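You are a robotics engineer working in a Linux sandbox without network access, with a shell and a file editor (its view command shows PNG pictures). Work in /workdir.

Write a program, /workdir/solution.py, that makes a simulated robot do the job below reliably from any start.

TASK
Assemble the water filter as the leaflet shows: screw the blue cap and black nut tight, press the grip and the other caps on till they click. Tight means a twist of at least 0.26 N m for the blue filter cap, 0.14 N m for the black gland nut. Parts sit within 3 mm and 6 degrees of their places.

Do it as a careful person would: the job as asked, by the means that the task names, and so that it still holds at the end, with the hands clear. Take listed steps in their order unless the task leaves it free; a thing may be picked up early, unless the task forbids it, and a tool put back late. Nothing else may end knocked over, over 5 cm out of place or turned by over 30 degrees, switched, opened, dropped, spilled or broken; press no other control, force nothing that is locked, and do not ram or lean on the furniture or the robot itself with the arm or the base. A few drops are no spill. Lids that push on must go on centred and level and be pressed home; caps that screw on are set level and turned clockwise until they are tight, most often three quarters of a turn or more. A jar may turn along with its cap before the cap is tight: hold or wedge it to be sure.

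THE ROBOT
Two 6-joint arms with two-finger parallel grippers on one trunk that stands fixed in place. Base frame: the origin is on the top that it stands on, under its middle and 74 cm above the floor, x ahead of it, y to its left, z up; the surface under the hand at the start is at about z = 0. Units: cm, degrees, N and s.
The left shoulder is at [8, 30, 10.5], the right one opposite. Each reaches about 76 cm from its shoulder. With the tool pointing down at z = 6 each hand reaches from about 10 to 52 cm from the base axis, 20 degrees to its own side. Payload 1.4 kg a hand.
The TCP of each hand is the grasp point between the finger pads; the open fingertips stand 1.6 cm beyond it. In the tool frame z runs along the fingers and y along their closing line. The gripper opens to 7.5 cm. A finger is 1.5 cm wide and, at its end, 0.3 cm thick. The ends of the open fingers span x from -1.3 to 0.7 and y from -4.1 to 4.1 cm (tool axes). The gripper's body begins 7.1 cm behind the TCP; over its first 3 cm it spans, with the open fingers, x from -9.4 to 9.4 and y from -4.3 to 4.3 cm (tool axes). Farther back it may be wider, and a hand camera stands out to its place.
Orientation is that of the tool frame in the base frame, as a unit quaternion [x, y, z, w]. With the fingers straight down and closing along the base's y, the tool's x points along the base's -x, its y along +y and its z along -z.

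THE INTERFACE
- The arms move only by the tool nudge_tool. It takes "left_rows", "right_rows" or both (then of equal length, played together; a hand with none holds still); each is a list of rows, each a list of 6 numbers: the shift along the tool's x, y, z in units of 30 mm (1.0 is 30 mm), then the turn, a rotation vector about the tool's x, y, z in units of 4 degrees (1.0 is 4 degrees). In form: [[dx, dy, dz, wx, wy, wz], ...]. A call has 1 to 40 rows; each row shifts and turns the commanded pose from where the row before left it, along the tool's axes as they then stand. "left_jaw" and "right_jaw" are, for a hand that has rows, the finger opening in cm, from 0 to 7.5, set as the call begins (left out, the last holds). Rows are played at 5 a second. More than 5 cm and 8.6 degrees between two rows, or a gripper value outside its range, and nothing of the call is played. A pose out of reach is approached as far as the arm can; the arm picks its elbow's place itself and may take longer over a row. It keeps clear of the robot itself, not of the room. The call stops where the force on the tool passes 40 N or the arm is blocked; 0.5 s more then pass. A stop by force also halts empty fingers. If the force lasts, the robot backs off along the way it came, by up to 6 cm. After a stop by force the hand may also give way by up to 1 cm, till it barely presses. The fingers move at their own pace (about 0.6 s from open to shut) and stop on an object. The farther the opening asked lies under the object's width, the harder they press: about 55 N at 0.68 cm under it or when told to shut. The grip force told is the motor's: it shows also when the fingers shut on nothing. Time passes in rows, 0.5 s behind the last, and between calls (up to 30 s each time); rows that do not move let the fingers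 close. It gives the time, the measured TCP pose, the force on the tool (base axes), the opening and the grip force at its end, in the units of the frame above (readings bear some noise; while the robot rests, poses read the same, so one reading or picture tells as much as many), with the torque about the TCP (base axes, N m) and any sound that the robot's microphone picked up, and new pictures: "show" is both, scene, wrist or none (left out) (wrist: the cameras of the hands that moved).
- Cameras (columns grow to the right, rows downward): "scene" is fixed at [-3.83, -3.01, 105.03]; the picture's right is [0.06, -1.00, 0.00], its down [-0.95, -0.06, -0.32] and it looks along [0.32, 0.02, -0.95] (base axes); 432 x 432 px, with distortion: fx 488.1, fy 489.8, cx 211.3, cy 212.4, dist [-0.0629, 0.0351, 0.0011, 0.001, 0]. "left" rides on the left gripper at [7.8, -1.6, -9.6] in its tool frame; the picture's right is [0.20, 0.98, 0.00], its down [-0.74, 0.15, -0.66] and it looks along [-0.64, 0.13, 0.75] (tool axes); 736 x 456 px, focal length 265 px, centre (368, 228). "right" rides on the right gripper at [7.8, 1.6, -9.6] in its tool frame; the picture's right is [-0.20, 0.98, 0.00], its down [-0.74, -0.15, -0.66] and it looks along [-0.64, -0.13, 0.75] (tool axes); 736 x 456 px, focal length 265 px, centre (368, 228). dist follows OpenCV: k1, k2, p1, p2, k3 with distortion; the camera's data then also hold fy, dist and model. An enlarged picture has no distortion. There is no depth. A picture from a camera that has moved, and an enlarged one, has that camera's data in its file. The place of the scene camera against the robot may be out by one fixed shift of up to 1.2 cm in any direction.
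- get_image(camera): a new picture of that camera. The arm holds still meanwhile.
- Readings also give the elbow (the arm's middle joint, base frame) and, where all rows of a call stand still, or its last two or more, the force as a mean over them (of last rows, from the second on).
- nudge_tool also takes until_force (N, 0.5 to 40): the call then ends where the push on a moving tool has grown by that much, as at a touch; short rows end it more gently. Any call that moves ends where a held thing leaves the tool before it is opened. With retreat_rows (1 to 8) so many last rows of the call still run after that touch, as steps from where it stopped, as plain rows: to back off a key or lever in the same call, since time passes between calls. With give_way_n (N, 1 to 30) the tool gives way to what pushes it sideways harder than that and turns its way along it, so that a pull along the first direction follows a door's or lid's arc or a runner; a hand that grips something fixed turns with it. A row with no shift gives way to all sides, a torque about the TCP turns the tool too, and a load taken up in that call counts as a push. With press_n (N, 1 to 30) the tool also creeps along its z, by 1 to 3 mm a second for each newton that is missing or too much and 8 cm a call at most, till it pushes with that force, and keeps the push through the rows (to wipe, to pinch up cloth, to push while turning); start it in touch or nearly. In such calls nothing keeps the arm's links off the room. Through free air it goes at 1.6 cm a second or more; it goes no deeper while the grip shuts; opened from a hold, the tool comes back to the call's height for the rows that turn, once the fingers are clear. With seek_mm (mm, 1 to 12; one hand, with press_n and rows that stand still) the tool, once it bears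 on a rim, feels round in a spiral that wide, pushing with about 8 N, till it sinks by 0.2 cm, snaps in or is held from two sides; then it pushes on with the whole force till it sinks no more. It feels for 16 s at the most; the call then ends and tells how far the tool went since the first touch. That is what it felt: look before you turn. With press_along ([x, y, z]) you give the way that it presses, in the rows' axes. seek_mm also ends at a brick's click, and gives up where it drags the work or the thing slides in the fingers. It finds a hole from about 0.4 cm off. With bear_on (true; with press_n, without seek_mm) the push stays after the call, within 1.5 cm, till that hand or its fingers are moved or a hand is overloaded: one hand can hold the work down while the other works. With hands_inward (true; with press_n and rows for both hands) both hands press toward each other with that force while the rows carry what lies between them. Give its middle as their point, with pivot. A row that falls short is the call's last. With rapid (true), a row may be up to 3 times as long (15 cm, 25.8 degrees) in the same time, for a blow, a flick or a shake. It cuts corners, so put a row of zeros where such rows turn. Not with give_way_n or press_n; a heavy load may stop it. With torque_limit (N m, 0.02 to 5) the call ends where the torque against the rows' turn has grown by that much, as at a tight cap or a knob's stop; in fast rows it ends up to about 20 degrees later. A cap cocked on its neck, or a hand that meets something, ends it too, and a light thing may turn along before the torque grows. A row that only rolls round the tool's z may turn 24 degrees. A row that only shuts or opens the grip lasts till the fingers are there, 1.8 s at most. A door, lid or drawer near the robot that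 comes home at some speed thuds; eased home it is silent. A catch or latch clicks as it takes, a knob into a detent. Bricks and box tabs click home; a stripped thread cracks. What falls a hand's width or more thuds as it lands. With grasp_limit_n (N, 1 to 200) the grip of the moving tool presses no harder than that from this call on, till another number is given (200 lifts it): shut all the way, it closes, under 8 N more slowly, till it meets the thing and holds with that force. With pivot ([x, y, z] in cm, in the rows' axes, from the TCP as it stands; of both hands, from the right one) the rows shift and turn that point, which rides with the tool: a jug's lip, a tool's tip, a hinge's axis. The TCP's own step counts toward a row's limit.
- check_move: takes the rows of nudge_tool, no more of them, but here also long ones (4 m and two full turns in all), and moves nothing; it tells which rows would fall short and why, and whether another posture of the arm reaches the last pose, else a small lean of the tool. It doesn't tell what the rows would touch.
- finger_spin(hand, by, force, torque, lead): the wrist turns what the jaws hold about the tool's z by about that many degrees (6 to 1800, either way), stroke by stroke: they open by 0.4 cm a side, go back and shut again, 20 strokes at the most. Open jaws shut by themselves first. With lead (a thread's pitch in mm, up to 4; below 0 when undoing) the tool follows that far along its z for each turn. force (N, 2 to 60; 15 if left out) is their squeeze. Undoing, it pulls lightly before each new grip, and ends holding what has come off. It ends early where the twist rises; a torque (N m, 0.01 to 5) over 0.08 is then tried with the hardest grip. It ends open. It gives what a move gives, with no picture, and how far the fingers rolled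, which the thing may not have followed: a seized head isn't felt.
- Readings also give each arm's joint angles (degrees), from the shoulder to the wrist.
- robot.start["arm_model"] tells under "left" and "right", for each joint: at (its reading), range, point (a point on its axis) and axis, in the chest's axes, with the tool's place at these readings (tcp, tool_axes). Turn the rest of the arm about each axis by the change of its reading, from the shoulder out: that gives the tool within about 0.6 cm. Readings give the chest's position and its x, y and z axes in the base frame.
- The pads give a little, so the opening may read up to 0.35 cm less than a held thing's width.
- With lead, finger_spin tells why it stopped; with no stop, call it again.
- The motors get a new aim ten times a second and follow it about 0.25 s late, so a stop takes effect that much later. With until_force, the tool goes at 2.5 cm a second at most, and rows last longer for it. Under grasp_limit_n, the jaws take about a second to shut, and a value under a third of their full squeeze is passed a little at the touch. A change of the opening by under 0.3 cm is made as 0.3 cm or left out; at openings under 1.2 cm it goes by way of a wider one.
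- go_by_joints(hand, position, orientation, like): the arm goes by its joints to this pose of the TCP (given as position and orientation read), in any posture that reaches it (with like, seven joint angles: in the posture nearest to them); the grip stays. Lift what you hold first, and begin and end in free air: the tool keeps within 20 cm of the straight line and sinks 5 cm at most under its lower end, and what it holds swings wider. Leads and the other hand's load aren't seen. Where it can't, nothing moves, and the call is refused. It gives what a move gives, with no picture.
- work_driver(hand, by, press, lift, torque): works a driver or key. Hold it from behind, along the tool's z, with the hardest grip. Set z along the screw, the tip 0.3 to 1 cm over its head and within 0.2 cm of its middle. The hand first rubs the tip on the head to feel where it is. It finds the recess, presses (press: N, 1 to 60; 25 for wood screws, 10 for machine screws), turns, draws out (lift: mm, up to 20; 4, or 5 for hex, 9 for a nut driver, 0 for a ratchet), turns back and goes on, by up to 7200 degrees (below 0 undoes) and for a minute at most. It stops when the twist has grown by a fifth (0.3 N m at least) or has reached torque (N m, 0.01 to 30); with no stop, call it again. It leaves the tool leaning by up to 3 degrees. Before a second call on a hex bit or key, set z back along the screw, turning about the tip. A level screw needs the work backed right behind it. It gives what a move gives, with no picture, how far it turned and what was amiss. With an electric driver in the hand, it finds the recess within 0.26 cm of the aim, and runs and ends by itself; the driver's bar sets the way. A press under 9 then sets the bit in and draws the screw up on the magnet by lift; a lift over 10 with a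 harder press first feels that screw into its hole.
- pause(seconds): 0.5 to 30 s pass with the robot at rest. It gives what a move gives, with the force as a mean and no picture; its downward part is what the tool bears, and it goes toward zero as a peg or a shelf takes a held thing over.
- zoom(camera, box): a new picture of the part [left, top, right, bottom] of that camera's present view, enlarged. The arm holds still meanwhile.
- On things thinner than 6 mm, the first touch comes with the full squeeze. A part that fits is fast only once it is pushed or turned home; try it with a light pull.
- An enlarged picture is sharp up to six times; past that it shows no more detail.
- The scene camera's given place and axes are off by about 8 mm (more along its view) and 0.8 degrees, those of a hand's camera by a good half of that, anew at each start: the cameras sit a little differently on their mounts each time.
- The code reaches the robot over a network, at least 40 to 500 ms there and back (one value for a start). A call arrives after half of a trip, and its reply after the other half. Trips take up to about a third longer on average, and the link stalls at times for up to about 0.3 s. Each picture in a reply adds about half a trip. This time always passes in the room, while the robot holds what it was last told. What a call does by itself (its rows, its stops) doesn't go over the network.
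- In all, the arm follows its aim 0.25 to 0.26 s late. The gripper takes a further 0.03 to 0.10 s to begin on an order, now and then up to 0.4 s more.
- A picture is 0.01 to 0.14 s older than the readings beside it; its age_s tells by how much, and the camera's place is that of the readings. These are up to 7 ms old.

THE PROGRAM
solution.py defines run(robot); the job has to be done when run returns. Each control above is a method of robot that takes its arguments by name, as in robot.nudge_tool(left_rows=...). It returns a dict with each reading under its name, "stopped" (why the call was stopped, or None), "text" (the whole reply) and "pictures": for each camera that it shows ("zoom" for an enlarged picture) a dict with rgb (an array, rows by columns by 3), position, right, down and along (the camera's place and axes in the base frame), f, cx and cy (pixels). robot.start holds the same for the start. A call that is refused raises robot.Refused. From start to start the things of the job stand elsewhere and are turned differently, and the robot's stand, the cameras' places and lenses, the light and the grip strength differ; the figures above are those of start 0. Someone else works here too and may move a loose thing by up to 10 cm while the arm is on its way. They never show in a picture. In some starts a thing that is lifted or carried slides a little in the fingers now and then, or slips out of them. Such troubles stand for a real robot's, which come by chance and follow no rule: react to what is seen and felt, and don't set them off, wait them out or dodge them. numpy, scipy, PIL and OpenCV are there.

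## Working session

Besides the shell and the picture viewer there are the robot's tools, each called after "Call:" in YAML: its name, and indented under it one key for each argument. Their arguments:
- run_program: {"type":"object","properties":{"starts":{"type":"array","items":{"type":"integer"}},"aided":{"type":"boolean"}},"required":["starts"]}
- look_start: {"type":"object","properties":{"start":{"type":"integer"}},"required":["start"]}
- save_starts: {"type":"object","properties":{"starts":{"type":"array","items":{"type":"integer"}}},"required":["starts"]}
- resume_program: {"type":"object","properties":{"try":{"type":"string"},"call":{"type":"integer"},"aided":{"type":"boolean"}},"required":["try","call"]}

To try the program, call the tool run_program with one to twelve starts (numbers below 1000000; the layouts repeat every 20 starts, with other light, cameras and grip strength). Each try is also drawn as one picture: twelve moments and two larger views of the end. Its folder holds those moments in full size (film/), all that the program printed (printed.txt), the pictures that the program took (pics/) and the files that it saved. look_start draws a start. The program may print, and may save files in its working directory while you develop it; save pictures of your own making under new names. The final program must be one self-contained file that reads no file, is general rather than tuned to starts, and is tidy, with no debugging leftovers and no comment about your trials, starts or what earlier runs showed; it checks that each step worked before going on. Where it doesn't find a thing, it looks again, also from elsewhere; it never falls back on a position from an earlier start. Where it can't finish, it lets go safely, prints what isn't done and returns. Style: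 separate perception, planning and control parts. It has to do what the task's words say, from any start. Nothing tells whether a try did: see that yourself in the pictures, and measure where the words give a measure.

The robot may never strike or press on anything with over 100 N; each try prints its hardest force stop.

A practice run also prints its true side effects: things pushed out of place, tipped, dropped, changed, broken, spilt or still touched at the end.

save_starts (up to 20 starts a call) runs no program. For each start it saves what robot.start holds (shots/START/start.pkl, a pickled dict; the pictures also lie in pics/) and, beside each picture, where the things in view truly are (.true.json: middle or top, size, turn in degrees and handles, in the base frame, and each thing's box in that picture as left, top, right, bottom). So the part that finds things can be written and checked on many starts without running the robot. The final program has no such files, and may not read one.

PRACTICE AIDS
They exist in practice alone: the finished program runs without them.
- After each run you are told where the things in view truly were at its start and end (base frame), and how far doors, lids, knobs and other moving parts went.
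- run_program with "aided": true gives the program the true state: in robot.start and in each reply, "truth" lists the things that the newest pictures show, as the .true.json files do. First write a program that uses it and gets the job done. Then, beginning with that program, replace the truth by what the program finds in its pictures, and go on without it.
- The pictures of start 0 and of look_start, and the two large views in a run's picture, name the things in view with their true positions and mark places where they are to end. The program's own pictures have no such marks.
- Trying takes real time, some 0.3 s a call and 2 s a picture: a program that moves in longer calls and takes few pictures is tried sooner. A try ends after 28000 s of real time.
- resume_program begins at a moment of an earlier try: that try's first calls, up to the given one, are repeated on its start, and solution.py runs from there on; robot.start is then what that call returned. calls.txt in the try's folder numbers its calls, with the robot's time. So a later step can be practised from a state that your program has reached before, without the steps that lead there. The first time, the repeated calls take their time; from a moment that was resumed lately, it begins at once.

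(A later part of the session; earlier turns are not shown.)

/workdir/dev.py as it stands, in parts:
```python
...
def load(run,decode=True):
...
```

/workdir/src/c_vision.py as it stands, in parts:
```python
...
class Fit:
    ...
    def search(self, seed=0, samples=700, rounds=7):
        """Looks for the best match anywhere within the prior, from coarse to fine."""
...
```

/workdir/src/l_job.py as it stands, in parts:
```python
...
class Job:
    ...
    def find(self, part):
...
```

Call:
run_program:
  starts: [302,304,306,308,309,310,311,312,313,314,318,319]

```text
start 302: the program ran to its end; ended at 818 s after 500 calls; force stops 0; side effects: none; picture: runs/024_start302/film.png
truly, at the start (base frame, cm): cream ceramic cartridge middle [50.5, -14.2, 4.6], turned -153.0 degrees; red gasket middle [30.8, -28.0, 2.6], turned -90.0 degrees; mesh strainer middle [45.0, 21.2, 3.4], turned -116.0 degrees; pump piston middle [42.8, 6.0, 7.1], turned -90.0 degrees; blue filter cap middle [29.5, -40.8, 4.6], turned 5.0 degrees; orange dust cap middle [23.5, -43.7, 1.0], turned -153.0 degrees; yellow inlet cap middle [37.0, 28.8, 3.6], turned 96.0 degrees; black gland nut middle [21.7, 1.5, 0.9], turned 70.0 degrees; red palm grip middle [24.6, 23.1, 1.9], turned 33.0 degrees; green hiking shorts middle [22.9, -79.3, 3.3], its own corners (two of the hem, then the upper outer ends) [[18.1, -78.3, 0.1], [18.7, -90.0, 0.1], [29.6, -91.4, 0.5], [32.2, -76.5, 0.3]], the middle of its top edge [25.0, -86.9, 0.1], 19% lying open; filter pump body middle [33.8, -11.0, 6.3], turned -90.0 degrees; water filter board middle [36.8, -11.0, 1.8], turned -90.0 degrees
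truly, at the end (base frame, cm): pump piston middle [33.9, -9.1, 10.4], turned 157.0 degrees; blue filter cap middle [33.8, -16.6, 13.1], turned 6.0 degrees; orange dust cap middle [33.8, -16.6, 15.7], turned 177.0 degrees; yellow inlet cap middle [33.8, -4.0, 7.4], turned -24.0 degrees; black gland nut middle [33.8, -9.2, 10.9], turned 0.0 degrees; red palm grip middle [33.9, -9.1, 16.0], turned -110.0 degrees; filter pump body middle [33.8, -11.0, 6.3], turned -90.0 degrees; water filter board middle [36.8, -11.0, 1.8], turned -90.0 degrees; water filter leaflet middle [64.3, -11.0, 13.3], turned -90.0 degrees
truly, parts that move: door lever turns from 0 (shut) to 40 (open) degrees: -0 at the start, -0 to -0 on the way, -0 at the end
The water filter is assembled.

start 304: the program ran to its end; ended at 1129 s after 563 calls; force stops 0; side effects: none; picture: runs/024_start304/film.png
truly, at the start (base frame, cm): cream ceramic cartridge middle [44.9, -17.0, 6.1], turned -171.0 degrees; black carbon core middle [42.8, -37.0, 6.4], turned -90.0 degrees; red gasket middle [30.8, -28.0, 2.6], turned -90.0 degrees; mesh strainer middle [44.0, 19.4, 3.4], turned -132.0 degrees; pump piston middle [42.8, 6.0, 7.1], turned -90.0 degrees; blue filter cap middle [22.3, -40.8, 3.1], turned -31.0 degrees; orange dust cap middle [51.1, -36.8, 1.0], turned -16.0 degrees; yellow inlet cap middle [34.8, 28.1, 3.6], turned 122.0 degrees; black gland nut middle [25.3, -4.5, 1.9], turned 82.0 degrees; red palm grip middle [45.5, 32.3, 2.7], turned 96.0 degrees; filter pump body middle [33.8, -11.0, 6.3], turned -90.0 degrees; water filter board middle [36.8, -11.0, 1.8], turned -90.0 degrees; water filter leaflet middle [61.2, -5.9, 13.3], turned -89.0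 degrees
truly, at the end (base frame, cm): pump piston middle [33.8, -9.2, 10.4], turned 136.0 degrees; blue filter cap middle [33.8, -16.6, 13.1], turned 40.0 degrees; orange dust cap middle [33.8, -16.6, 15.7], turned 24.0 degrees; yellow inlet cap middle [33.8, -4.0, 7.4], turned 62.0 degrees; black gland nut middle [33.8, -9.2, 10.9], turned 143.0 degrees; red palm grip middle [33.8, -9.1, 16.0], turned -43.0 degrees; filter pump body middle [33.8, -11.0, 6.3], turned -90.0 degrees; water filter board middle [36.8, -11.0, 1.8], turned -90.0 degrees; water filter leaflet middle [61.2, -5.9, 13.3], turned -89.0 degrees
blue cap: the blue cap isn't seen where it was
piston: the piston doesn't sit in its place
The water filter is assembled.

start 306: the program ran to its end; ended at 534 s after 289 calls; force stops 0; side effects: none; picture: runs/024_start306/film.png
truly, at the start (base frame, cm): cream ceramic cartridge middle [50.2, -6.5, 4.6], turned 47.0 degrees; black carbon core middle [42.8, -37.0, 6.4], turned -90.0 degrees; red gasket middle [30.8, -28.0, 2.6], turned -90.0 degrees; mesh strainer middle [30.5, 30.4, 3.4], turned -125.0 degrees; steel valve ball middle [29.8, 5.0, 3.1], turned -90.0 degrees; pump piston middle [42.8, 6.0, 7.1], turned -90.0 degrees; blue filter cap middle [21.2, -22.2, 3.1], turned 114.0 degrees; orange dust cap middle [48.4, -44.6, 1.0], turned 77.0 degrees; yellow inlet cap middle [51.8, 17.7, 2.1], turned 53.0 degrees; black gland nut middle [24.9, 2.4, 1.7], turned -170.0 degrees; red palm grip middle [41.5, 28.9, 2.7], turned 138.0 degrees; filter pump body middle [33.8, -11.0, 6.3], turned -90.0 degrees; water filter board middle [36.8, -11.0, 1.8], turned -90.0 degrees; water filter leaflet middle [64.3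, -11.0, 13.3], turned -90.0 degrees
truly, at the end (base frame, cm): mesh strainer middle [30.5, 30.4, 3.4], turned -125.0 degrees; blue filter cap middle [33.9, -16.6, 13.1], turned -16.0 degrees; orange dust cap middle [33.8, -16.5, 15.6], turned 87.0 degrees; yellow inlet cap middle [51.8, 17.7, 2.1], turned 53.0 degrees; red palm grip middle [41.5, 28.9, 2.7], turned 138.0 degrees; filter pump body middle [33.8, -11.0, 6.3], turned -90.0 degrees; water filter board middle [36.8, -11.0, 1.8], turned -90.0 degrees; water filter leaflet middle [64.3, -11.0, 13.3], turned -90.0 degrees
orange cap: no hand can press on the orange cap
orange cap: no hand can press on the orange cap
orange cap: no hand can press on the orange cap
orange cap: no hand can press on the orange cap
Not done: orange cap, strainer, yellow cap, valve ball, piston, black nut, red grip

start 308: the program ran to its end; ended at 991 s after 509 calls; force stops 0; side effects: none; picture: runs/024_start308/film.png
truly, at the start (base frame, cm): cream ceramic cartridge middle [38.7, -25.0, 6.1], turned 57.0 degrees; black carbon core middle [37.8, -42.0, 6.4], turned -90.0 degrees; red gasket middle [25.8, -33.0, 2.6], turned -90.0 degrees; mesh strainer middle [23.8, 26.5, 3.4], turned -110.0 degrees; steel valve ball middle [24.8, 0.0, 3.1], turned -90.0 degrees; pump piston middle [37.8, 1.0, 7.1], turned -90.0 degrees; blue filter cap middle [16.1, -21.1, 3.1], turned 172.0 degrees; orange dust cap middle [26.6, -58.4, 2.5], turned 77.0 degrees; yellow inlet cap middle [41.9, 11.0, 3.6], turned 102.0 degrees; black gland nut middle [19.0, 21.2, 0.9], turned -99.0 degrees; red palm grip middle [16.6, -5.7, 1.2], turned -165.0 degrees; water filter leaflet middle [55.6, -19.6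, 13.3], turned -89.0 degrees; filter pump body middle [28.8, -16.0, 6.3], turned -90.0 degrees; water filter board middle [31.8, -16.0, 1.8], turned -90.0 degrees
truly, at the end (base frame, cm): pump piston middle [28.8, -14.1, 10.4], turned 168.0 degrees; blue filter cap middle [28.8, -21.6, 13.1], turned -180.0 degrees; orange dust cap middle [28.8, -21.6, 15.7], turned -173.0 degrees; yellow inlet cap middle [28.8, -9.0, 7.4], turned 11.0 degrees; black gland nut middle [28.8, -14.2, 10.9], turned 170.0 degrees; red palm grip middle [28.8, -14.1, 16.0], turned 96.0 degrees; filter pump body middle [28.8, -16.0, 6.3], turned -90.0 degrees; water filter board middle [31.8, -16.0, 1.8], turned -90.0 degrees; water filter leaflet middle [55.6, -19.6, 13.3], turned -89.0 degrees
The water filter is assembled.

start 309: the program ran to its end; ended at 882 s after 563 calls; force stops 0; side effects: none; picture: runs/024_start309/film.png
truly, at the start (base frame, cm): cream ceramic cartridge middle [49.6, -15.8, 4.6], turned -136.0 degrees; black carbon core middle [42.8, -27.0, 6.4], turned -90.0 degrees; red gasket middle [30.8, -18.0, 2.6], turned -90.0 degrees; mesh strainer middle [36.5, 36.2, 3.4], turned -143.0 degrees; steel valve ball middle [29.8, 15.0, 3.1], turned -90.0 degrees; pump piston middle [42.8, 16.0, 7.1], turned -90.0 degrees; blue filter cap middle [20.6, -22.1, 3.1], turned 49.0 degrees; orange dust cap middle [36.2, -39.6, 2.5], turned 14.0 degrees; yellow inlet cap middle [49.7, 28.4, 2.1], turned 65.0 degrees; black gland nut middle [21.4, 22.4, 0.9], turned 23.0 degrees; red palm grip middle [27.3, 7.9, 2.7], turned -85.0 degrees; filter pump body middle [33.8, -1.0, 6.3], turned -90.0 degrees; water filter board middle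 [36.8, -1.0, 1.8], turned -90.0 degrees; water filter leaflet middle [64.2, -1.7, 13.3], turned -91.0 degrees; green hiking shorts middle [22.9, -69.3, 3.3], its own corners (two of the hem, then the upper outer ends) [[18.1, -68.3, 0.1], [18.7, -80.0, 0.1], [29.6, -81.4, 0.5], [32.2, -66.5, 0.3]], the middle of its top edge [25.0, -76.9, 0.1], 19% lying open
truly, at the end (base frame, cm): pump piston middle [33.8, 0.8, 10.4], turned 129.0 degrees; blue filter cap middle [33.8, -6.6, 13.1], turned -10.0 degrees; orange dust cap middle [33.8, -6.6, 15.7], turned 15.0 degrees; yellow inlet cap middle [33.8, 6.0, 7.4], turned -26.0 degrees; black gland nut middle [33.8, 0.8, 10.9], turned -103.0 degrees; red palm grip middle [33.8, 0.8, 16.0], turned -104.0 degrees; filter pump body middle [33.8, -1.0, 6.3], turned -90.0 degrees; water filter board middle [36.8, -1.0, 1.8], turned -90.0 degrees; water filter leaflet middle [64.2, -1.7, 13.3], turned -91.0 degrees
gasket: the gasket doesn't sit in its place
gasket: the gasket doesn't sit in its place
The water filter is assembled.

start 310: the program ran to its end; ended at 1243 s after 647 calls; force stops 0; side effects: none; picture: runs/024_start310/film.png
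truly, at the start (base frame, cm): cream ceramic cartridge middle [40.6, -10.3, 6.1], turned 2.0 degrees; black carbon core middle [37.8, -37.0, 6.4], turned -90.0 degrees; red gasket middle [25.8, -28.0, 2.6], turned -90.0 degrees; mesh strainer middle [29.3, 13.3, 3.4], turned -90.0 degrees; steel valve ball middle [24.8, 5.0, 3.1], turned -90.0 degrees; pump piston middle [37.8, 6.0, 7.1], turned -90.0 degrees; blue filter cap middle [18.5, -36.6, 3.8], turned -167.0 degrees; orange dust cap middle [47.3, -41.0, 1.0], turned -70.0 degrees; yellow inlet cap middle [22.3, 18.9, 3.6], turned -86.0 degrees; black gland nut middle [39.6, 32.2, 2.4], turned 68.0 degrees; red palm grip middle [41.4, 11.8, 2.7], turned -108.0 degrees; filter pump body middle [28.8, -11.0, 6.3], turned -90.0 degrees; water filter board middle [31.8, -11.0, 1.8], turned -90.0 degrees; water filter leaflet middle [55.7, -9.8, 13.3], turned -91.0 degrees
truly, at the end (base frame, cm): pump piston middle [28.8, -9.1, 10.4], turned 125.0 degrees; blue filter cap middle [28.8, -16.5, 13.1], turned -178.0 degrees; orange dust cap middle [28.8, -16.5, 15.7], turned -84.0 degrees; yellow inlet cap middle [28.8, -3.9, 7.4], turned 123.0 degrees; black gland nut middle [28.8, -9.1, 10.9], turned -62.0 degrees; red palm grip middle [28.9, -9.1, 16.0], turned -128.0 degrees; filter pump body middle [28.8, -10.9, 6.3], turned -90.0 degrees; water filter board middle [31.8, -11.0, 1.8], turned -90.0 degrees; water filter leaflet middle [55.7, -9.8, 13.3], turned -91.0 degrees
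orange cap: the orange cap isn't seen where it was
orange cap: the orange cap won't go in
orange cap: the orange cap won't go in
The water filter is assembled.

start 311: the program ran to its end; ended at 882 s after 560 calls; force stops 0; side effects: none; picture: runs/024_start311/film.png
truly, at the start (base frame, cm): cream ceramic cartridge middle [43.7, 1.7, 6.1], turned -20.0 degrees; black carbon core middle [42.8, -32.0, 6.4], turned -90.0 degrees; red gasket middle [30.8, -23.0, 2.6], turned -90.0 degrees; mesh strainer middle [22.0, 2.6, 1.9], turned 49.0 degrees; pump piston middle [42.8, 11.0, 7.1], turned -90.0 degrees; blue filter cap middle [24.2, -10.9, 4.0], turned -63.0 degrees; orange dust cap middle [48.5, -29.5, 1.0], turned -105.0 degrees; yellow inlet cap middle [31.7, 44.4, 1.6], turned -138.0 degrees; black gland nut middle [45.2, 32.0, 2.4], turned 136.0 degrees; red palm grip middle [45.7, 17.5, 2.7], turned -152.0 degrees; filter pump body middle [33.8, -6.0, 6.3], turned -90.0 degrees; water filter board middle [36.8, -6.0, 1.8], turned -90.0 degrees; water filter leaflet middle [62.8, 1.7, 13.3], turned -96.0 degrees
truly, at the end (base frame, cm): pump piston middle [33.8, -4.2, 10.4], turned -165.0 degrees; blue filter cap middle [33.8, -11.6, 13.1], turned -177.0 degrees; orange dust cap middle [33.8, -11.6, 15.7], turned -75.0 degrees; yellow inlet cap middle [33.9, 1.0, 7.4], turned 14.0 degrees; black gland nut middle [33.8, -4.2, 10.9], turned 23.0 degrees; red palm grip middle [33.8, -4.3, 16.0], turned 105.0 degrees; filter pump body middle [33.8, -6.0, 6.3], turned -90.0 degrees; water filter board middle [36.8, -6.0, 1.8], turned -90.0 degrees; water filter leaflet middle [62.8, 1.7, 13.3], turned -96.0 degrees
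gasket: the gasket doesn't sit in its place
gasket: the gasket doesn't sit in its place
The water filter is assembled.

start 312: the program ran to its end; ended at 940 s after 524 calls; force stops 0; side effects: none; picture: runs/024_start312/film.png
truly, at the start (base frame, cm): cream ceramic cartridge middle [43.2, 10.4, 6.1], turned 179.0 degrees; black carbon core middle [42.8, -27.0, 6.4], turned -90.0 degrees; red gasket middle [30.8, -18.0, 2.6], turned -90.0 degrees; mesh strainer middle [52.4, 30.4, 1.9], turned 1.0 degrees; steel valve ball middle [29.8, 15.0, 3.1], turned -90.0 degrees; pump piston middle [42.8, 16.0, 7.1], turned -90.0 degrees; blue filter cap middle [20.0, -12.3, 3.1], turned -19.0 degrees; orange dust cap middle [31.1, -38.4, 2.5], turned 99.0 degrees; yellow inlet cap middle [46.1, 27.7, 3.6], turned -115.0 degrees; black gland nut middle [21.5, 14.8, 0.9], turned 23.0 degrees; red palm grip middle [47.1, 37.3, 2.7], turned -26.0 degrees; filter pump body middle [33.8, -1.0, 6.3], turned -90.0 degrees; water filter board middle [36.8, -1.0, 1.8], turned -90.0 degrees; water filter leaflet middle [61.0, -3.6, 13.3], turned -93.0 degrees; green hiking shorts middle [22.9, -69.3, 3.3], its own corners (two of the hem, then the upper outer ends) [[18.1, -68.3, 0.1], [18.7, -80.0, 0.1], [29.6, -81.4, 0.5], [32.2, -66.5, 0.3]], the middle of its top edge [25.0, -76.9, 0.1], 19% lying open
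truly, at the end (base frame, cm): pump piston middle [33.8, 0.8, 10.4], turned -164.0 degrees; blue filter cap middle [33.8, -6.6, 13.1], turned -106.0 degrees; orange dust cap middle [33.8, -6.6, 15.7], turned -121.0 degrees; yellow inlet cap middle [33.8, 6.0, 7.4], turned -116.0 degrees; black gland nut middle [33.8, 0.8, 10.9], turned 112.0 degrees; red palm grip middle [33.7, 0.8, 16.0], turned -135.0 degrees; filter pump body middle [33.8, -1.0, 6.3], turned -90.0 degrees; water filter board middle [36.8, -1.0, 1.8], turned -90.0 degrees; water filter leaflet middle [61.0, -3.6, 13.3], turned -93.0 degrees
The water filter is assembled.

start 313: the program ran to its end; ended at 1111 s after 558 calls; force stops 0; side effects: none; picture: runs/024_start313/film.png
truly, at the start (base frame, cm): cream ceramic cartridge middle [38.4, -19.1, 6.1], turned -17.0 degrees; black carbon core middle [42.8, -27.0, 6.4], turned -90.0 degrees; red gasket middle [30.7, -18.0, 2.6], turned -90.0 degrees; mesh strainer middle [22.4, 36.3, 1.9], turned -23.0 degrees; steel valve ball middle [29.8, 15.0, 3.1], turned -90.0 degrees; pump piston middle [42.8, 16.0, 7.1], turned -90.0 degrees; blue filter cap middle [20.2, -8.7, 3.1], turned -140.0 degrees; orange dust cap middle [40.8, -32.7, 2.5], turned 16.0 degrees; yellow inlet cap middle [39.3, 40.2, 3.6], turned 161.0 degrees; black gland nut middle [33.1, 26.9, 2.4], turned 78.0 degrees; red palm grip middle [52.4, 31.4, 1.2], turned -77.0 degrees; filter pump body middle [33.8, -1.0, 6.3], turned -90.0 degrees; water filter board middle [36.8, -1.0, 1.8], turned -90.0 degrees; water filter leaflet middle [62.2, -3.4, 13.3], turned -90.0 degrees; green hiking shorts middle [22.9, -69.3, 3.3], its own corners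 (two of the hem, then the upper outer ends) [[18.1, -68.3, 0.1], [18.7, -80.0, 0.1], [29.6, -81.4, 0.5], [32.2, -66.5, 0.3]], the middle of its top edge [25.0, -76.9, 0.1], 19% lying open
truly, at the end (base frame, cm): pump piston middle [33.9, 0.8, 10.4], turned -172.0 degrees; blue filter cap middle [33.8, -6.6, 13.1], turned 94.0 degrees; orange dust cap middle [33.8, -6.6, 15.7], turned 96.0 degrees; yellow inlet cap middle [33.9, 6.0, 7.4], turned 31.0 degrees; black gland nut middle [33.8, 0.8, 10.9], turned -37.0 degrees; red palm grip middle [33.9, 0.8, 16.0], turned -98.0 degrees; filter pump body middle [33.8, -1.0, 6.3], turned -90.0 degrees; water filter board middle [36.8, -1.0, 1.8], turned -90.0 degrees; water filter leaflet middle [62.2, -3.4, 13.3], turned -90.0 degrees
gasket: the gasket doesn't sit in its place
gasket: the gasket doesn't sit in its place
The water filter is assembled.

start 314: the program ran to its end; ended at 820 s after 527 calls; force stops 0; side effects: none; picture: runs/024_start314/film.png
truly, at the start (base frame, cm): cream ceramic cartridge middle [36.1, -4.6, 6.1], turned -52.0 degrees; black carbon core middle [37.8, -32.0, 6.4], turned -90.0 degrees; red gasket middle [25.8, -23.0, 2.6], turned -90.0 degrees; mesh strainer middle [17.1, 18.4, 1.9], turned -4.0 degrees; steel valve ball middle [24.8, 10.0, 3.1], turned -90.0 degrees; pump piston middle [37.8, 11.0, 7.1], turned -90.0 degrees; blue filter cap middle [24.5, -34.0, 4.6], turned -34.0 degrees; orange dust cap middle [41.9, -36.3, 2.5], turned 123.0 degrees; yellow inlet cap middle [38.0, 26.1, 3.6], turned -110.0 degrees; black gland nut middle [26.6, 15.2, 2.4], turned -134.0 degrees; red palm grip middle [33.9, 35.5, 2.7], turned -3.0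 degrees; filter pump body middle [28.8, -6.0, 6.3], turned -90.0 degrees; water filter board middle [31.8, -6.0, 1.8], turned -90.0 degrees; water filter leaflet middle [57.4, -1.6, 13.3], turned -82.0 degrees
truly, at the end (base frame, cm): pump piston middle [28.8, -4.2, 10.4], turned 114.0 degrees; blue filter cap middle [28.8, -11.6, 13.1], turned -64.0 degrees; orange dust cap middle [28.8, -11.6, 15.7], turned 63.0 degrees; yellow inlet cap middle [28.8, 1.0, 7.4], turned 101.0 degrees; black gland nut middle [28.8, -4.2, 10.9], turned 135.0 degrees; red palm grip middle [28.8, -4.2, 16.0], turned -83.0 degrees; filter pump body middle [28.8, -6.0, 6.3], turned -90.0 degrees; water filter board middle [31.8, -6.0, 1.8], turned -90.0 degrees; water filter leaflet middle [57.4, -1.6, 13.3], turned -82.0 degrees
The water filter is assembled.

start 318: the program ran to its end; ended at 882 s after 533 calls; force stops 0; side effects: none; picture: runs/024_start318/film.png
truly, at the start (base frame, cm): cream ceramic cartridge middle [42.7, -14.4, 6.1], turned -8.0 degrees; black carbon core middle [42.8, -37.0, 6.4], turned -90.0 degrees; red gasket middle [30.8, -28.0, 2.6], turned -90.0 degrees; mesh strainer middle [30.6, 8.7, 3.4], turned 97.0 degrees; pump piston middle [42.8, 6.0, 7.1], turned -90.0 degrees; blue filter cap middle [24.3, -12.7, 4.0], turned 33.0 degrees; orange dust cap middle [41.8, -40.1, 2.5], turned 92.0 degrees; yellow inlet cap middle [34.5, 31.6, 3.6], turned -29.0 degrees; black gland nut middle [48.5, 14.4, 1.8], turned -50.0 degrees; red palm grip middle [31.8, 24.0, 2.7], turned -17.0 degrees; filter pump body middle [33.8, -11.0, 6.3], turned -90.0 degrees; water filter board middle [36.8, -11.0, 1.8], turned -90.0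 degrees; water filter leaflet middle [61.3, -16.6, 13.3], turned -87.0 degrees
truly, at the end (base frame, cm): pump piston middle [33.8, -9.2, 10.4], turned 89.0 degrees; blue filter cap middle [33.8, -16.6, 13.1], turned -119.0 degrees; orange dust cap middle [33.8, -16.6, 15.7], turned 22.0 degrees; black gland nut middle [33.8, -9.2, 10.9], turned -90.0 degrees; red palm grip middle [33.8, -9.2, 16.0], turned -17.0 degrees; filter pump body middle [33.8, -11.0, 6.3], turned -90.0 degrees; water filter board middle [36.8, -11.0, 1.8], turned -90.0 degrees; water filter leaflet middle [61.3, -16.6, 13.3], turned -87.0 degrees
The water filter is assembled.

start 319: the program ran to its end; ended at 898 s after 538 calls; force stops 0; side effects: none; picture: runs/024_start319/film.png
truly, at the start (base frame, cm): cream ceramic cartridge middle [50.0, 9.5, 4.6], turned 81.0 degrees; black carbon core middle [42.8, -27.0, 6.4], turned -90.0 degrees; red gasket middle [30.8, -18.0, 2.6], turned -90.0 degrees; mesh strainer middle [39.5, 32.5, 3.4], turned -112.0 degrees; pump piston middle [42.8, 16.0, 7.1], turned -90.0 degrees; blue filter cap middle [24.3, -26.2, 4.0], turned 62.0 degrees; orange dust cap middle [30.8, -37.1, 2.5], turned -175.0 degrees; yellow inlet cap middle [31.4, 19.7, 3.6], turned -164.0 degrees; black gland nut middle [51.9, 27.3, 0.9], turned 151.0 degrees; red palm grip middle [39.8, 22.3, 2.7], turned -38.0 degrees; filter pump body middle [33.8, -1.0, 6.3], turned -90.0 degrees; water filter board middle [36.8, -1.0, 1.8], turned -90.0 degrees; water filter leaflet middle [64.6, -5.1, 13.3], turned -92.0 degrees; green hiking shorts middle [22.9, -69.3, 3.3], its own corners (two of the hem, then the upper outer ends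) [[18.1, -68.3, 0.1], [18.7, -80.0, 0.1], [29.6, -81.4, 0.5], [32.2, -66.5, 0.3]], the middle of its top edge [25.0, -76.9, 0.1], 19% lying open
truly, at the end (base frame, cm): pump piston middle [33.9, 0.9, 10.4], turned 140.0 degrees; blue filter cap middle [33.8, -6.6, 13.1], turned -22.0 degrees; orange dust cap middle [33.8, -6.6, 15.7], turned 175.0 degrees; yellow inlet cap middle [33.9, 6.0, 7.4], turned 176.0 degrees; black gland nut middle [33.8, 0.8, 10.9], turned 107.0 degrees; red palm grip middle [33.9, 0.9, 16.0], turned -100.0 degrees; filter pump body middle [33.8, -1.0, 6.3], turned -90.0 degrees; water filter board middle [36.8, -1.0, 1.8], turned -90.0 degrees; water filter leaflet middle [64.6, -5.1, 13.3], turned -92.0 degrees
gasket: the gasket doesn't sit in its place
gasket: the gasket doesn't sit in its place
The water filter is assembled.
```

```bash
cd /workdir && head -c 2500 v/cpu.txt; echo ...; sed -n 400,430p v/cpu.txt; for s in 306; do grep -n "orange\|press\|TROUBLE\|seated\|lower\|entered\|line_up\|!" runs/024_start$s/dbg.txt | tail -60 | cut -c1-200; done
```

```text
04:01:41
top - 04:01:43 up 13:50,  0 users,  load average: 1.51, 1.77, 1.20
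Tasks: 80 total, 1 running, 79 sleep, 0 d-sleep, 0 stopped, 0 zombie
%Cpu(s):  0.7 us,  0.5 sy,  0.0 ni, 98.8 id,  0.0 wa,  0.0 hi,  0.0 si,  0.0 st 
MiB Mem :   3984.7 total,   3139.1 free,    372.5 used,    713.3 buff/cache     
MiB Swap:      0.0 total,      0.0 free,      0.0 used.   3612.2 avail Mem 

  PID USER      PR  NI    VIRT    RES    SHR S  %CPU  %MEM     TIME+ COMMAND
  440 root      20   0   21472  15788   5556 S   1.0   0.4   4:21.03 python3.13
    1 root      10 -10   66736  14436   9976 S   0.5   0.4   2:56.39 process_a+
  445 agent     20   0    6024   4996   3700 S   0.5   0.1   0:00.75 bash
 4045 root      20   0       0      0      0 I   0.5   0.0   0:59.19 kdamond.0
    2 root      20   0       0      0      0 S   0.0   0.0   0:00.01 kthreadd
    3 root      20   0       0      0      0 S   0.0   0.0   0:00.00 pool_work+
    4 root       0 -20       0      0      0 I   0.0   0.0   0:00.00 kworker/R+
04:02:39
top - 04:02:41 up 13:51,  0 users,  load average: 0.63, 1.48, 1.13
Tasks: 80 total, 1 running, 79 sleep, 0 d-sleep, 0 stopped, 0 zombie
%Cpu(s):  0.2 us,  0.2 sy,  0.0 ni, 99.5 id,  0.0 wa,  0.0 hi,  0.0 si,  0.0 st 
MiB Mem :   3984.7 total,   3232.8 free,    369.8 used,    622.2 buff/cache     
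MiB Swap:      0.0 total,      0.0 free,      0.0 used.   3614.9 avail Mem 

  PID USER      PR  NI    VIRT    RES    SHR S  %CPU  %MEM     TIME+ COMMAND
  440 root      20   0   21472  15788   5556 S   1.0   0.4   4:21.53 python3.13
    1 root      10 -10   66220  13992   9976 S   0.0   0.3   2:56.54 process_a+
    2 root      20   0       0      0      0 S   0.0   0.0   0:00.01 kthreadd
    3 root      20   0       0      0      0 S   0.0   0.0   0:00.00 pool_work+
    4 root       0 -20       0      0      0 I   0.0   0.0   0:00.00 kworker/R+
    5 root       0 -20       0      0      0 I   0.0   0.0   0:00.00 kworker/R+
    6 root       0 -20       0      0      0 I   0.0   0.0   0:00.00 kworker/R+
04:03:37
top - 04:03:39 up 13:52,  0 users,  load average: 0.23, 1.21, 1.06
Tasks: 80 total, 1 running, 79 sleep, 0 d-sleep, 0 stopped, 0 zombie
%Cpu(s):  0.5 us,  0.5 sy,  0.0 ni, 99.0 id,  0.0 wa,  0.0 hi,  0.0 si,  0.0 st 
MiB Mem :   3984.7 total,   3397.6 free,    367.5 used,    459.8 buff/cache     
MiB Swap:      0.0 total,      0.0 free,      0.0 used.   3617.3 avail Mem 

  PID USER      PR  NI    VIRT    RES    SHR S  %CPU  %MEM     TIME+ COMMAND
 4045 ro...
 4045 root      20   0       0      0      0 I   1.5   0.0   1:13.16 kdamond.0
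    1 root      10 -10   81808  26568   9976 S   1.0   0.7   3:07.24 process_a+
  440 root      20   0   21472  15788   5556 S   1.0   0.4   4:31.63 python3.13
 7552 agent     20   0   20244  16664   8812 S   1.0   0.4   0:01.64 python3.13
 7555 agent     20   0  553116 171456  60472 S   1.0   4.2   1:20.98 python3.13
 7630 agent     20   0   20360  16736   8784 S   1.0   0.4   0:01.77 python3.13
04:27:53
top - 04:27:55 up 14:16,  0 users,  load average: 0.11, 0.44, 1.08
Tasks: 129 total, 1 running, 128 sleep, 0 d-sleep, 0 stopped, 0 zombie
%Cpu(s):  1.5 us,  1.5 sy,  0.0 ni, 94.8 id,  0.0 wa,  0.0 hi,  0.2 si,  2.0 st 
MiB Mem :   3984.7 total,   2127.3 free,   1751.6 used,    352.2 buff/cache     
MiB Swap:      0.0 total,      0.0 free,      0.0 used.   2233.1 avail Mem 

  PID USER      PR  NI    VIRT    RES    SHR S  %CPU  %MEM     TIME+ COMMAND
  440 root      20   0   21472  15788   5556 S   1.0   0.4   4:32.18 python3.13
 4045 root      20   0       0      0      0 I   1.0   0.0   1:13.96 kdamond.0
 7622 agent     20   0  535648 154540  61000 S   1.0   3.8   1:26.67 python3.13
    1 root      10 -10   81312  26072   9976 S   0.5   0.6   3:07.69 process_a+
 7571 agent     20   0  560944 179728  60948 S   0.5   4.4   1:19.12 python3.13
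 7588 agent     20   0   20264  16588   8736 S   0.5   0.4   0:01.75 python3.13
 7591 agent     20   0  558352 176928  60768 S   0.5   4.3   1:22.52 python3.13
04:28:51
top - 04:28:53 up 14:17,  0 users,  load average: 0.73, 0.57, 1.09
Tasks: 130 total, 4 running, 126 sleep, 0 d-sleep, 0 stopped, 0 zombie
%Cpu(s): 68.9 us,  1.7 sy,  0.0 ni, 24.9 id,  0.0 wa,  0.0 hi,  0.5 si,  4.0 st 
MiB Mem :   3984.7 total,   2137.4 free,   1732.4 used,    361.6 buff/cache     
MiB Swap:      0.0 total,      0.0 free,      0.0 used.   2252.4 avail Mem 

  PID USER      PR  NI    VIRT    RES    SHR S  %CPU  %MEM     TIME+ COMMAND
 7646 agent     20   0  565840 184696  60964 R  90.6   4.5   1:13.43 python3.13
 7658 agent     20   0  553148 171748  60740 R  22.9   4.2   1:25.95 python3.13
81:[63 101s 5m] lower 10.3 short 0.13 None [ 1.6 -1.   0.6]
85:[65 101s 6m] entered (array([0.02, 0.14, 0.1 ]), array([ 0.5 , -0.24,  0.  ]))
86:[67 107s 6m] lower 4.22 short 0.02 None [2.9 0.9 0.6]
90:[71 110s 6m] seated cartridge (array([-0.03, -5.52,  3.28]), array([ 0.09, -0.35,  0.  ]))
109:[91 140s 7m] line_up [-0.04 -0.02  0.04] [ 0.03 -0.35  0.  ]
110:[92 143s 8m] lower 11.7 short -0.05 None [2.8 0.6 1.6]
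114:[94 143s 8m] entered (array([-0.03,  0.06, -0.01]), array([ 0.05, -0.26,  0.  ]))
115:[96 149s 8m] lower 5.01 short -0.01 None [1.8 1.2 5.3]
119:[100 152s 8m] seated carbon core (array([-0.  , -5.48,  3.9 ]), array([ 0.1 , -0.21,  0.  ]))
137:[118 185s 10m] line_up [-0.07  0.01 -0.21] [-0.8   1.11  0.  ]
143:[122 190s 10m] line_up [-0.04 -0.11 -0.07] [-0.19  0.07  0.  ]
149:[126 194s 11m] line_up [ 0.03 -0.04  0.03] [-0.05 -0.16  0.  ]
155:[130 198s 11m] line_up [ 0.1   0.04 -0.07] [-0.3   0.17  0.  ]
160:[133 202s 11m] line_up [ 0.    0.01 -0.04] [ 0.28  0.17 -0.  ]
164:[137 207s 12m] seated gasket (array([-0.08, -5.53, 11.03]), array([ 0.32, -0.16,  0.  ]))
183:[155 251s 14m] line_up [-0.07  0.04  0.04] [ 0.17  2.49 -0.  ]
189:[159 255s 14m] line_up [-0.01 -0.06  0.04] [-0.28 -0.28  0.  ]
190:[160 259s 14m] lower 11.6 short 0.02 None [1.5 2.5 5.1]
194:[162 259s 15m] entered (array([-0.02, -0.01,  0.03]), array([-0.12, -0.51,  0.  ]))
195:[164 264s 15m] lower 10.63 short 0.08 None [ 0.6 -0.9  0.9]
199:[168 267s 15m] seated blue cap (array([-0.05, -5.59, 10.71]), array([ 0.54,  0.27, -0.  ]))
223:[211 391s 23m]   ! nudge_tool {'stopped': 'stopped in row 25 (right hand): the torque grew by the amount asked; the commanded pose is now the measured on', 'stopped in row 25 (right hand)': 'the t
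234:[221 401s 23m] seated blue cap (array([ 0.01, -5.62, 10.11]), array([ 0.2 , -0.34,  0.  ]))
235:[221 401s 23m] SAVE orange cap
236:[221 401s 24m] PLAN orange cap right -70.0 0.45
238:[226 416s 24m]     examine orange cap [ 0.01 -0.   -0.01] [ 0.03  0.11 -0.03] sup 0.83 121 sc 1.02
244:[232 428s 25m]     inhand orange cap [ 0.11 -0.05  0.02] [-0.32 -1.41 -0.37] sup 0.7 164 sc 0.78
248:[236 437s 25m]     inhand orange cap [ 0.03  0.05 -0.04] [ 0.07 -0.03  0.03] sup 0.74 169 sc 0.78
251:[239 443s 25m] lower 2.44 short 0.04 None [0.3 0.1 1.3]
252:[241 445s 25m] PLAN orange cap right 55.0 3.0
254:[245 455s 26m]     examine orange cap [ 0.  0. -0.] [-0.01  0.   -0.01] sup 0.85 218 sc 1.18
257:[245 455s 26m] PLAN orange cap right 60.0 2.73
259:[248 467s 26m]     examine orange cap [-0.  0.  0.] [-0.03  0.02  0.  ] sup 0.78 131 sc 1.08
265:[254 479s 27m]     inhand orange cap [-0.04 -0.09  0.18] [-0.16  0.09 -0.8 ] sup 0.75 237 sc 1.01
274:[262 496s 28m]     compare orange cap [ 0.1  -0.03 -0.05] [-0.23 -0.54  0.  ] sup 0.83 182 sc 1.24
275:[262 496s 28m] line_up [ 0.05  0.   -0.03] [-0.36 -0.73  0.  ]
276:[263 500s 28m] lower 15.5 short -0.03 None [0.3 1.8 2.7]
279:[265 500s 28m]     compare orange cap [-0.02  0.04  0.06] [ 0.1  0.2 -0. ] sup 0.78 163 sc 0.94
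280:[265 500s 28m] entered (array([0.03, 0.02, 0.01]), array([-0.27, -0.4 ,  0.  ]))
281:[267 505s 28m] lower 14.87 short 0.12 None [-0.2 -0.4  0.9]
282:[268 506s 28m] press 0.3 0.21 [-0.5  1.   1.5] None
283:[269 507s 28m] press 0.6 0.25 [-1.3 -3.8 -0.5] None
284:[270 508s 28m] press 0.9 0.27 [ 0.4 -0.3  4.9] None
285:[271 509s 28m] press 1.2 0.31 [-1.3 -0.1  5.8] None
286:[272 510s 28m] press 1.5 0.34 [-2.7 -1.6  7.7] None
287:[273 511s 29m] press 1.8 0.35 [-1.3 -0.5  8.3] None
288:[274 512s 29m] press 2.1 0.43 [-3.8 -0.1  9.4] None
289:[275 513s 29m] press 2.4 0.49 [-2.4  0.4 10.6] None
290:[276 514s 29m] press 2.7 0.65 [-2.7 -0.8 11.7] None
291:[277 515s 29m] press 3.0 0.79 [-2.5 -1.9 12.9] None
292:[278 516s 29m] press 3.3 0.82 [-3.2 -1.7 13.6] None
293:[279 517s 29m] press 3.6 0.88 [-3.6 -2.8 14. ] None
294:[280 518s 29m] press 3.9 0.91 [-2.9 -3.  14.9] None
295:[281 519s 29m] press 4.2 0.97 [-2.2 -4.1 15.5] None
298:[286 523s 30m]     inspect orange cap [ 0.01  0.03 -0.18] [-0.05 -0.54  0.  ] sup 0.81 216 sc 0.72
299:[286 523s 30m] seated orange cap (array([ 0.02, -5.58, 14.59]), array([-0.05, -0.54,  0.  ]))
301:[286 523s 30m] TROUBLE no hand can press on the orange cap
303:[287 527s 30m] TROUBLE no hand can press on the orange cap
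305:[287 527s 30m] TROUBLE no hand can press on the orange cap
307:[287 527s 30m] TROUBLE no hand can press on the orange cap
```

```bash
cd /workdir && cat > pr.py <<'EOF'
import glob,re,sys
for d in sorted(glob.glob(sys.argv[1])):
    part=None; cur=[]; out=[]
    for l in open(d+'/dbg.txt'):
        m=re.search(r'SAVE (.*)',l)
        if m and m.group(1)!='fasten': part=m.group(1)
        m=re.search(r'PLAN (.*) (left|right) (\S+)',l)
        if m: lean=m.group(2)[0]+m.group(3)
        m=re.search(r'\] press (\S+) (\S+) \[\s*(\S+)\s+(\S+)\s+(\S+?)\s*\]',l)
        if m: cur.append((float(m.group(1)),float(m.group(2)),float(m.group(5)))); continue
        if 'heard' in l: cur.append('SNAP' if 'snap' in l else l[l.find('heard'):][:30].strip())
        m=re.search(r'seated (.*) \(array\(\[(.*?)\]',l)
        if m and cur:
            print(d[-3:],part,lean,' '.join(c if isinstance(c,str) else f'{c[1]:.2f}/{c[2]:.0f}' for c in cur[-9:]),'n',len(cur),'->',m.group(2).split(',')[-1]); cur=[]
EOF
python pr.py 'runs/02[34]_*' | sort -k2,2 -s | cut -c1-200
```

```text
217 gasket r15.0 0.20/7 0.25/11 0.31/17 n 3 ->  11.08
309 gasket r15.0 0.46/2 0.69/2 1.05/2 1.16/0 1.26/7 1.34/12 n 6 ->  11.05
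311 gasket r15.0 0.13/1 0.44/2 0.90/2 1.02/6 1.10/12 n 5 ->  11.09
313 gasket r15.0 0.07/2 0.45/2 0.74/2 0.93/1 1.20/6 1.25/7 1.33/14 n 7 ->  11.08
319 gasket r20.0 0.21/2 0.56/1 0.86/1 1.20/3 1.26/6 1.33/10 1.39/15 n 7 ->  11.01
200 orange cap r20.0 0.22/9 SNAP 0.35/7 n 3 ->  14.61
201 orange cap r25.0 0.21/2 0.26/7 SNAP 0.42/9 n 4 ->  14.65
205 orange cap r20.0 0.17/5 SNAP 0.27/12 n 3 ->  14.64
207 orange cap r20.0 0.15/4 0.22/8 SNAP 0.39/12 n 4 ->  14.63
211 orange cap r20.0 0.19/4 0.30/8 SNAP 0.41/10 n 4 ->  14.64
215 orange cap r20.0 0.09/8 SNAP 0.25/12 n 3 ->  14.64
216 orange cap r20.0 0.22/4 0.30/10 SNAP 0.42/13 n 4 ->  14.64
217 orange cap r20.0 0.16/1 0.22/10 SNAP 0.36/15 n 4 ->  14.63
t61 orange cap r25.0 0.09/8 SNAP 0.26/11 n 3 ->  14.64
302 orange cap r20.0 0.21/8 SNAP 0.34/9 n 3 ->  14.63
304 orange cap r20.0 0.10/8 SNAP 0.24/13 n 3 ->  14.64
306 orange cap r60.0 0.35/8 0.43/9 0.49/11 0.65/12 0.79/13 0.82/14 0.88/14 0.91/15 0.97/16 n 14 ->  14.59
308 orange cap r20.0 0.23/4 0.31/8 SNAP 0.45/17 n 4 ->  14.64
309 orange cap r20.0 0.09/8 SNAP 0.23/8 n 3 ->  14.69
310 orange cap r20.0 0.18/6 0.25/11 SNAP 0.39/18 n 4 ->  14.64
311 orange cap r20.0 0.14/4 0.23/9 SNAP 0.35/12 n 4 ->  14.71
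312 orange cap r20.0 0.14/8 0.21/9 SNAP 0.37/14 n 4 ->  14.64
313 orange cap r20.0 0.12/6 0.23/9 SNAP 0.36/14 n 4 ->  14.66
314 orange cap r20.0 0.16/7 SNAP 0.32/12 n 3 ->  14.63
318 orange cap r20.0 0.15/4 0.23/10 SNAP 0.37/12 n 4 ->  14.63
319 orange cap r25.0 0.12/5 0.16/8 SNAP 0.31/11 n 4 ->  14.64
200 red grip l45.0 0.33/15 0.37/17 0.43/17 0.45/19 0.50/19 0.54/21 0.65/21 0.82/22 0.99/23 n 14 ->  14.96
200 red grip l45.0 0.04/6 0.16/9 0.19/11 0.26/14 0.36/17 SNAP 0.48/20 n 7 ->  14.85
201 red grip l20.0 0.10/6 0.18/14 SNAP 0.31/14 n 4 ->  14.78
205 red grip r25.0 0.07/7 0.18/12 SNAP 0.32/15 n 4 ->  14.85
207 red grip l25.0 0.08/3 0.17/9 0.29/12 0.40/15 SNAP 0.48/18 n 6 ->  14.82
217 red grip l40.0 0.01/3 0.14/7 0.19/7 0.23/10 0.36/12 0.42/15 0.51/17 SNAP 0.65/21 n 9 ->  14.85
t61 red grip l20.0 0.03/7 0.14/10 0.20/12 SNAP 0.40/12 n 5 ->  14.85
302 red grip r35.0 0.03/5 0.14/10 0.20/12 SNAP 0.28/15 n 5 ->  14.86
304 red grip l40.0 0.08/2 0.14/7 0.20/10 0.30/9 0.37/11 0.45/16 SNAP 0.57/18 n 8 ->  14.85
308 red grip r20.0 0.05/6 0.17/11 0.25/16 SNAP 0.41/20 n 5 ->  14.83
309 red grip l25.0 0.07/6 0.15/8 0.29/11 0.36/15 SNAP 0.47/16 n 6 ->  14.81
310 red grip r35.0 0.01/4 0.13/10 0.19/12 SNAP 0.41/14 n 5 ->  14.84
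311 red grip l30.0 0.06/2 0.12/3 0.20/12 0.25/12 0.35/15 SNAP 0.46/17 n 7 ->  14.84
312 red grip l25.0 0.10/0 0.17/7 0.23/10 0.33/14 0.38/16 SNAP 0.50/20 n 7 ->  14.87
313 red grip l25.0 0.05/6 0.14/10 0.25/14 0.31/15 SNAP 0.43/18 n 6 ->  14.87
314 red grip l25.0 0.07/4 0.16/8 0.27/10 SNAP 0.40/16 n 5 ->  14.79
318 red grip l40.0 0.05/4 0.12/5 0.18/7 0.29/10 0.37/8 0.44/14 0.55/16 SNAP 0.62/18 n 9 ->  14.82
319 red grip l25.0 0.04/7 0.13/10 0.24/14 0.31/15 SNAP 0.43/19 n 6 ->  14.85
200 yellow cap l15.0 0.08/8 SNAP 0.20/11 n 3 ->  5.17
201 yellow cap l15.0 0.07/8 SNAP 0.23/14 n 3 ->  5.31
205 yellow cap r15.0 SNAP 0.18/8 n 2 ->   5.29
207 yellow cap l55.0 0.11/8 0.15/9 SNAP 0.33/16 n 4 ->  5.33
211 yellow cap l55.0 0.04/4 0.11/7 SNAP 0.24/10 n 4 ->   5.31
215 yellow cap l20.0 0.03/4 SNAP 0.19/8 n 3 ->   5.31
216 yellow cap l20.0 0.07/9 SNAP 0.22/12 n 3 ->  5.32
217 yellow cap r15.0 0.10/9 SNAP 0.21/12 n 3 ->   5.31
t61 yellow cap l15.0 0.09/7 SNAP 0.23/11 n 3 ->  5.31
302 yellow cap l20.0 0.06/9 SNAP 0.22/11 n 3 ->  5.29
304 yellow cap l20.0 0.08/10 0.16/11 SNAP 0.28/13 n 4 ->  5.33
308 yellow cap l20.0 0.10/7 0.16/9 SNAP 0.30/12 n 4 ->  5.32
309 yellow cap l15.0 0.12/9 SNAP 0.26/15 n 3 ->  5.31
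310 yellow cap l15.0 0.07/6 SNAP 0.20/11 n 3 ->   5.35
311 yellow cap l55.0 0.07/9 0.14/14 SNAP 0.40/19 n 4 ->  5.33
312 yellow cap l15.0 0.06/5 SNAP 0.21/10 n 3 ->  5.34
313 yellow cap l15.0 0.09/9 SNAP 0.20/12 n 3 ->  5.35
314 yellow cap l15.0 0.11/8 SNAP 0.26/10 n 3 ->   5.3 
318 yellow cap l20.0 0.11/5 0.16/10 SNAP 0.31/14 n 4 ->  5.31
319 yellow cap l15.0 0.10/8 SNAP 0.23/12 n 3 ->   5.3 
```

```bash
cd /workdir && cat mont.py | head -30; ls runs/024_start306/dbg | tail -12; ls runs/024_start306/film; grep -n "heard" runs/024_start306/dbg.txt; python - <<'EOF'
from dev import *
L=load('024_start306',False)
for n in (267,269,272,276,281,282,283):
    name,kw,r=L[n]
    print(n,name,r['right_position'],r['right_orientation'],r['right_force'],r['right_torque'],r['right_finger_gap'],r['right_finger_force'],r['right_joint angles'])
print(L[281][2]['text'][:900])
EOF
```

```text
import cv2,numpy as np,sys
def mont(ims,cols,out=None,scale=1):
    ims=[cv2.imread(i) if isinstance(i,str) else i for i in ims]
    if scale!=1: ims=[cv2.resize(i,None,fx=scale,fy=scale,interpolation=cv2.INTER_CUBIC if scale>1 else cv2.INTER_AREA) for i in ims]
    h=max(i.shape[0] for i in ims);w=max(i.shape[1] for i in ims)
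    rows=(len(ims)+cols-1)//cols
    M=np.zeros((rows*h,cols*w,3),np.uint8)
    for k,i in enumerate(ims):
        if i.ndim==2: i=np.dstack([i]*3)
        M[k//cols*h:k//cols*h+i.shape[0],k%cols*w:k%cols*w+i.shape[1]]=i
    if out: cv2.imwrite(out,M)
    return M
if __name__=='__main__':
    mont(sys.argv[4:],int(sys.argv[2]),sys.argv[1],float(sys.argv[3]))
0261_square0.jpg
0262_compare0.jpg
0262_compare1.jpg
0262_square0.jpg
0264_square0.jpg
0265_compare0.jpg
0265_compare1.jpg
0265_square0.jpg
0285_square0.jpg
0286_inspect0.jpg
0286_inspect1.jpg
0286_square0.jpg
00_0s.png
01_24s.png
02_47s.png
03_77s.png
04_99s.png
05_128s.png
06_175s.png
07_218s.png
08_281s.png
09_354s.png
10_438s.png
11_534s.png
267 nudge_tool [32.76, -16.23, 17.71] [0.036, 0.857, 0.012, 0.514] [-0.2, -0.4, 0.9] [-0.02, -0.01, 0.01] 1.84 57.3 [44.1, -30.5, 0.0, 132.8, 24.9, 128.6, 29.2]
269 nudge_tool [32.9, -16.08, 17.46] [0.038, 0.856, 0.012, 0.516] [-1.3, -3.8, -0.5] [0.01, -0.01, 0.1] 1.84 57.7 [44.3, -30.1, 0.0, 133.3, 23.8, 129.1, 29.4]
272 nudge_tool [33.34, -16.14, 17.4] [0.05, 0.847, 0.016, 0.529] [-2.7, -1.6, 7.7] [-0.11, 0.05, 0.04] 1.84 58.3 [44.1, -30.5, 0.0, 135.1, 20.4, 130.0, 29.3]
276 nudge_tool [33.74, -16.0, 17.11] [0.059, 0.836, 0.022, 0.546] [-2.7, -0.8, 11.7] [-0.05, 0.16, 0.01] 1.84 57.8 [44.3, -30.7, 0.0, 137.6, 15.6, 131.3, 29.2]
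281 nudge_tool [34.4, -15.94, 16.82] [0.077, 0.82, 0.026, 0.567] [-2.2, -4.1, 15.5] [-0.11, 0.11, 0.04] 1.84 57.8 [44.4, -30.4, 0.0, 140.6, 8.9, 133.2, 29.0]
282 nudge_tool [34.54, -16.07, 17.45] [0.085, 0.815, 0.023, 0.573] [-1.5, -2.5, 1.2] [-0.03, 0.06, -0.07] 1.84 57.5 [44.6, -30.5, 0.0, 139.9, 9.2, 134.5, 29.2]
283 nudge_tool [34.44, -15.83, 17.21] [0.081, 0.818, 0.029, 0.569] [1.7, 0.8, 1.0] [0.02, -0.02, -0.03] 2.92 0.0 [44.6, -30.4, 0.0, 140.0, 9.5, 133.6, 29.5]
time: 518.9
left_position: [32.28, -7.76, 22.3]
left_orientation: [0.813, 0.283, -0.18, 0.475]
left_force: [0.0, 0.9, 0.0]
left_torque: [0.04, 0.02, 0.06]
left_finger_gap: 7.5
left_finger_force: 0.1
left_joint angles: [46.5, 1.6, 0.0, 101.1, 25.4, 51.7, -75.9]
left_elbow: [7.89, 28.0, 36.9]
right_position: [34.4, -15.94, 16.82]
right_orientation: [0.077, 0.82, 0.026, 0.567]
right_force: [-2.2, -4.1, 15.5]
right_torque: [-0.11, 0.11, 0.04]
right_finger_gap: 1.84
right_finger_force: 57.8
right_joint angles: [44.4, -30.4, 0.0, 140.6, 8.9, 133.2, 29.0]
right_elbow: [-2.1, -37.9, 33.3]
right joints allow a turn about the tool's z of: [90.0, -70.0]
chest position: [-0.0, 0.01, 10.5]
chest axes: [[1.0, 0.0, 0.0002], [0.0, 1.0, -0.0001], [-0.0002, 0.0001, 1.0]]
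```

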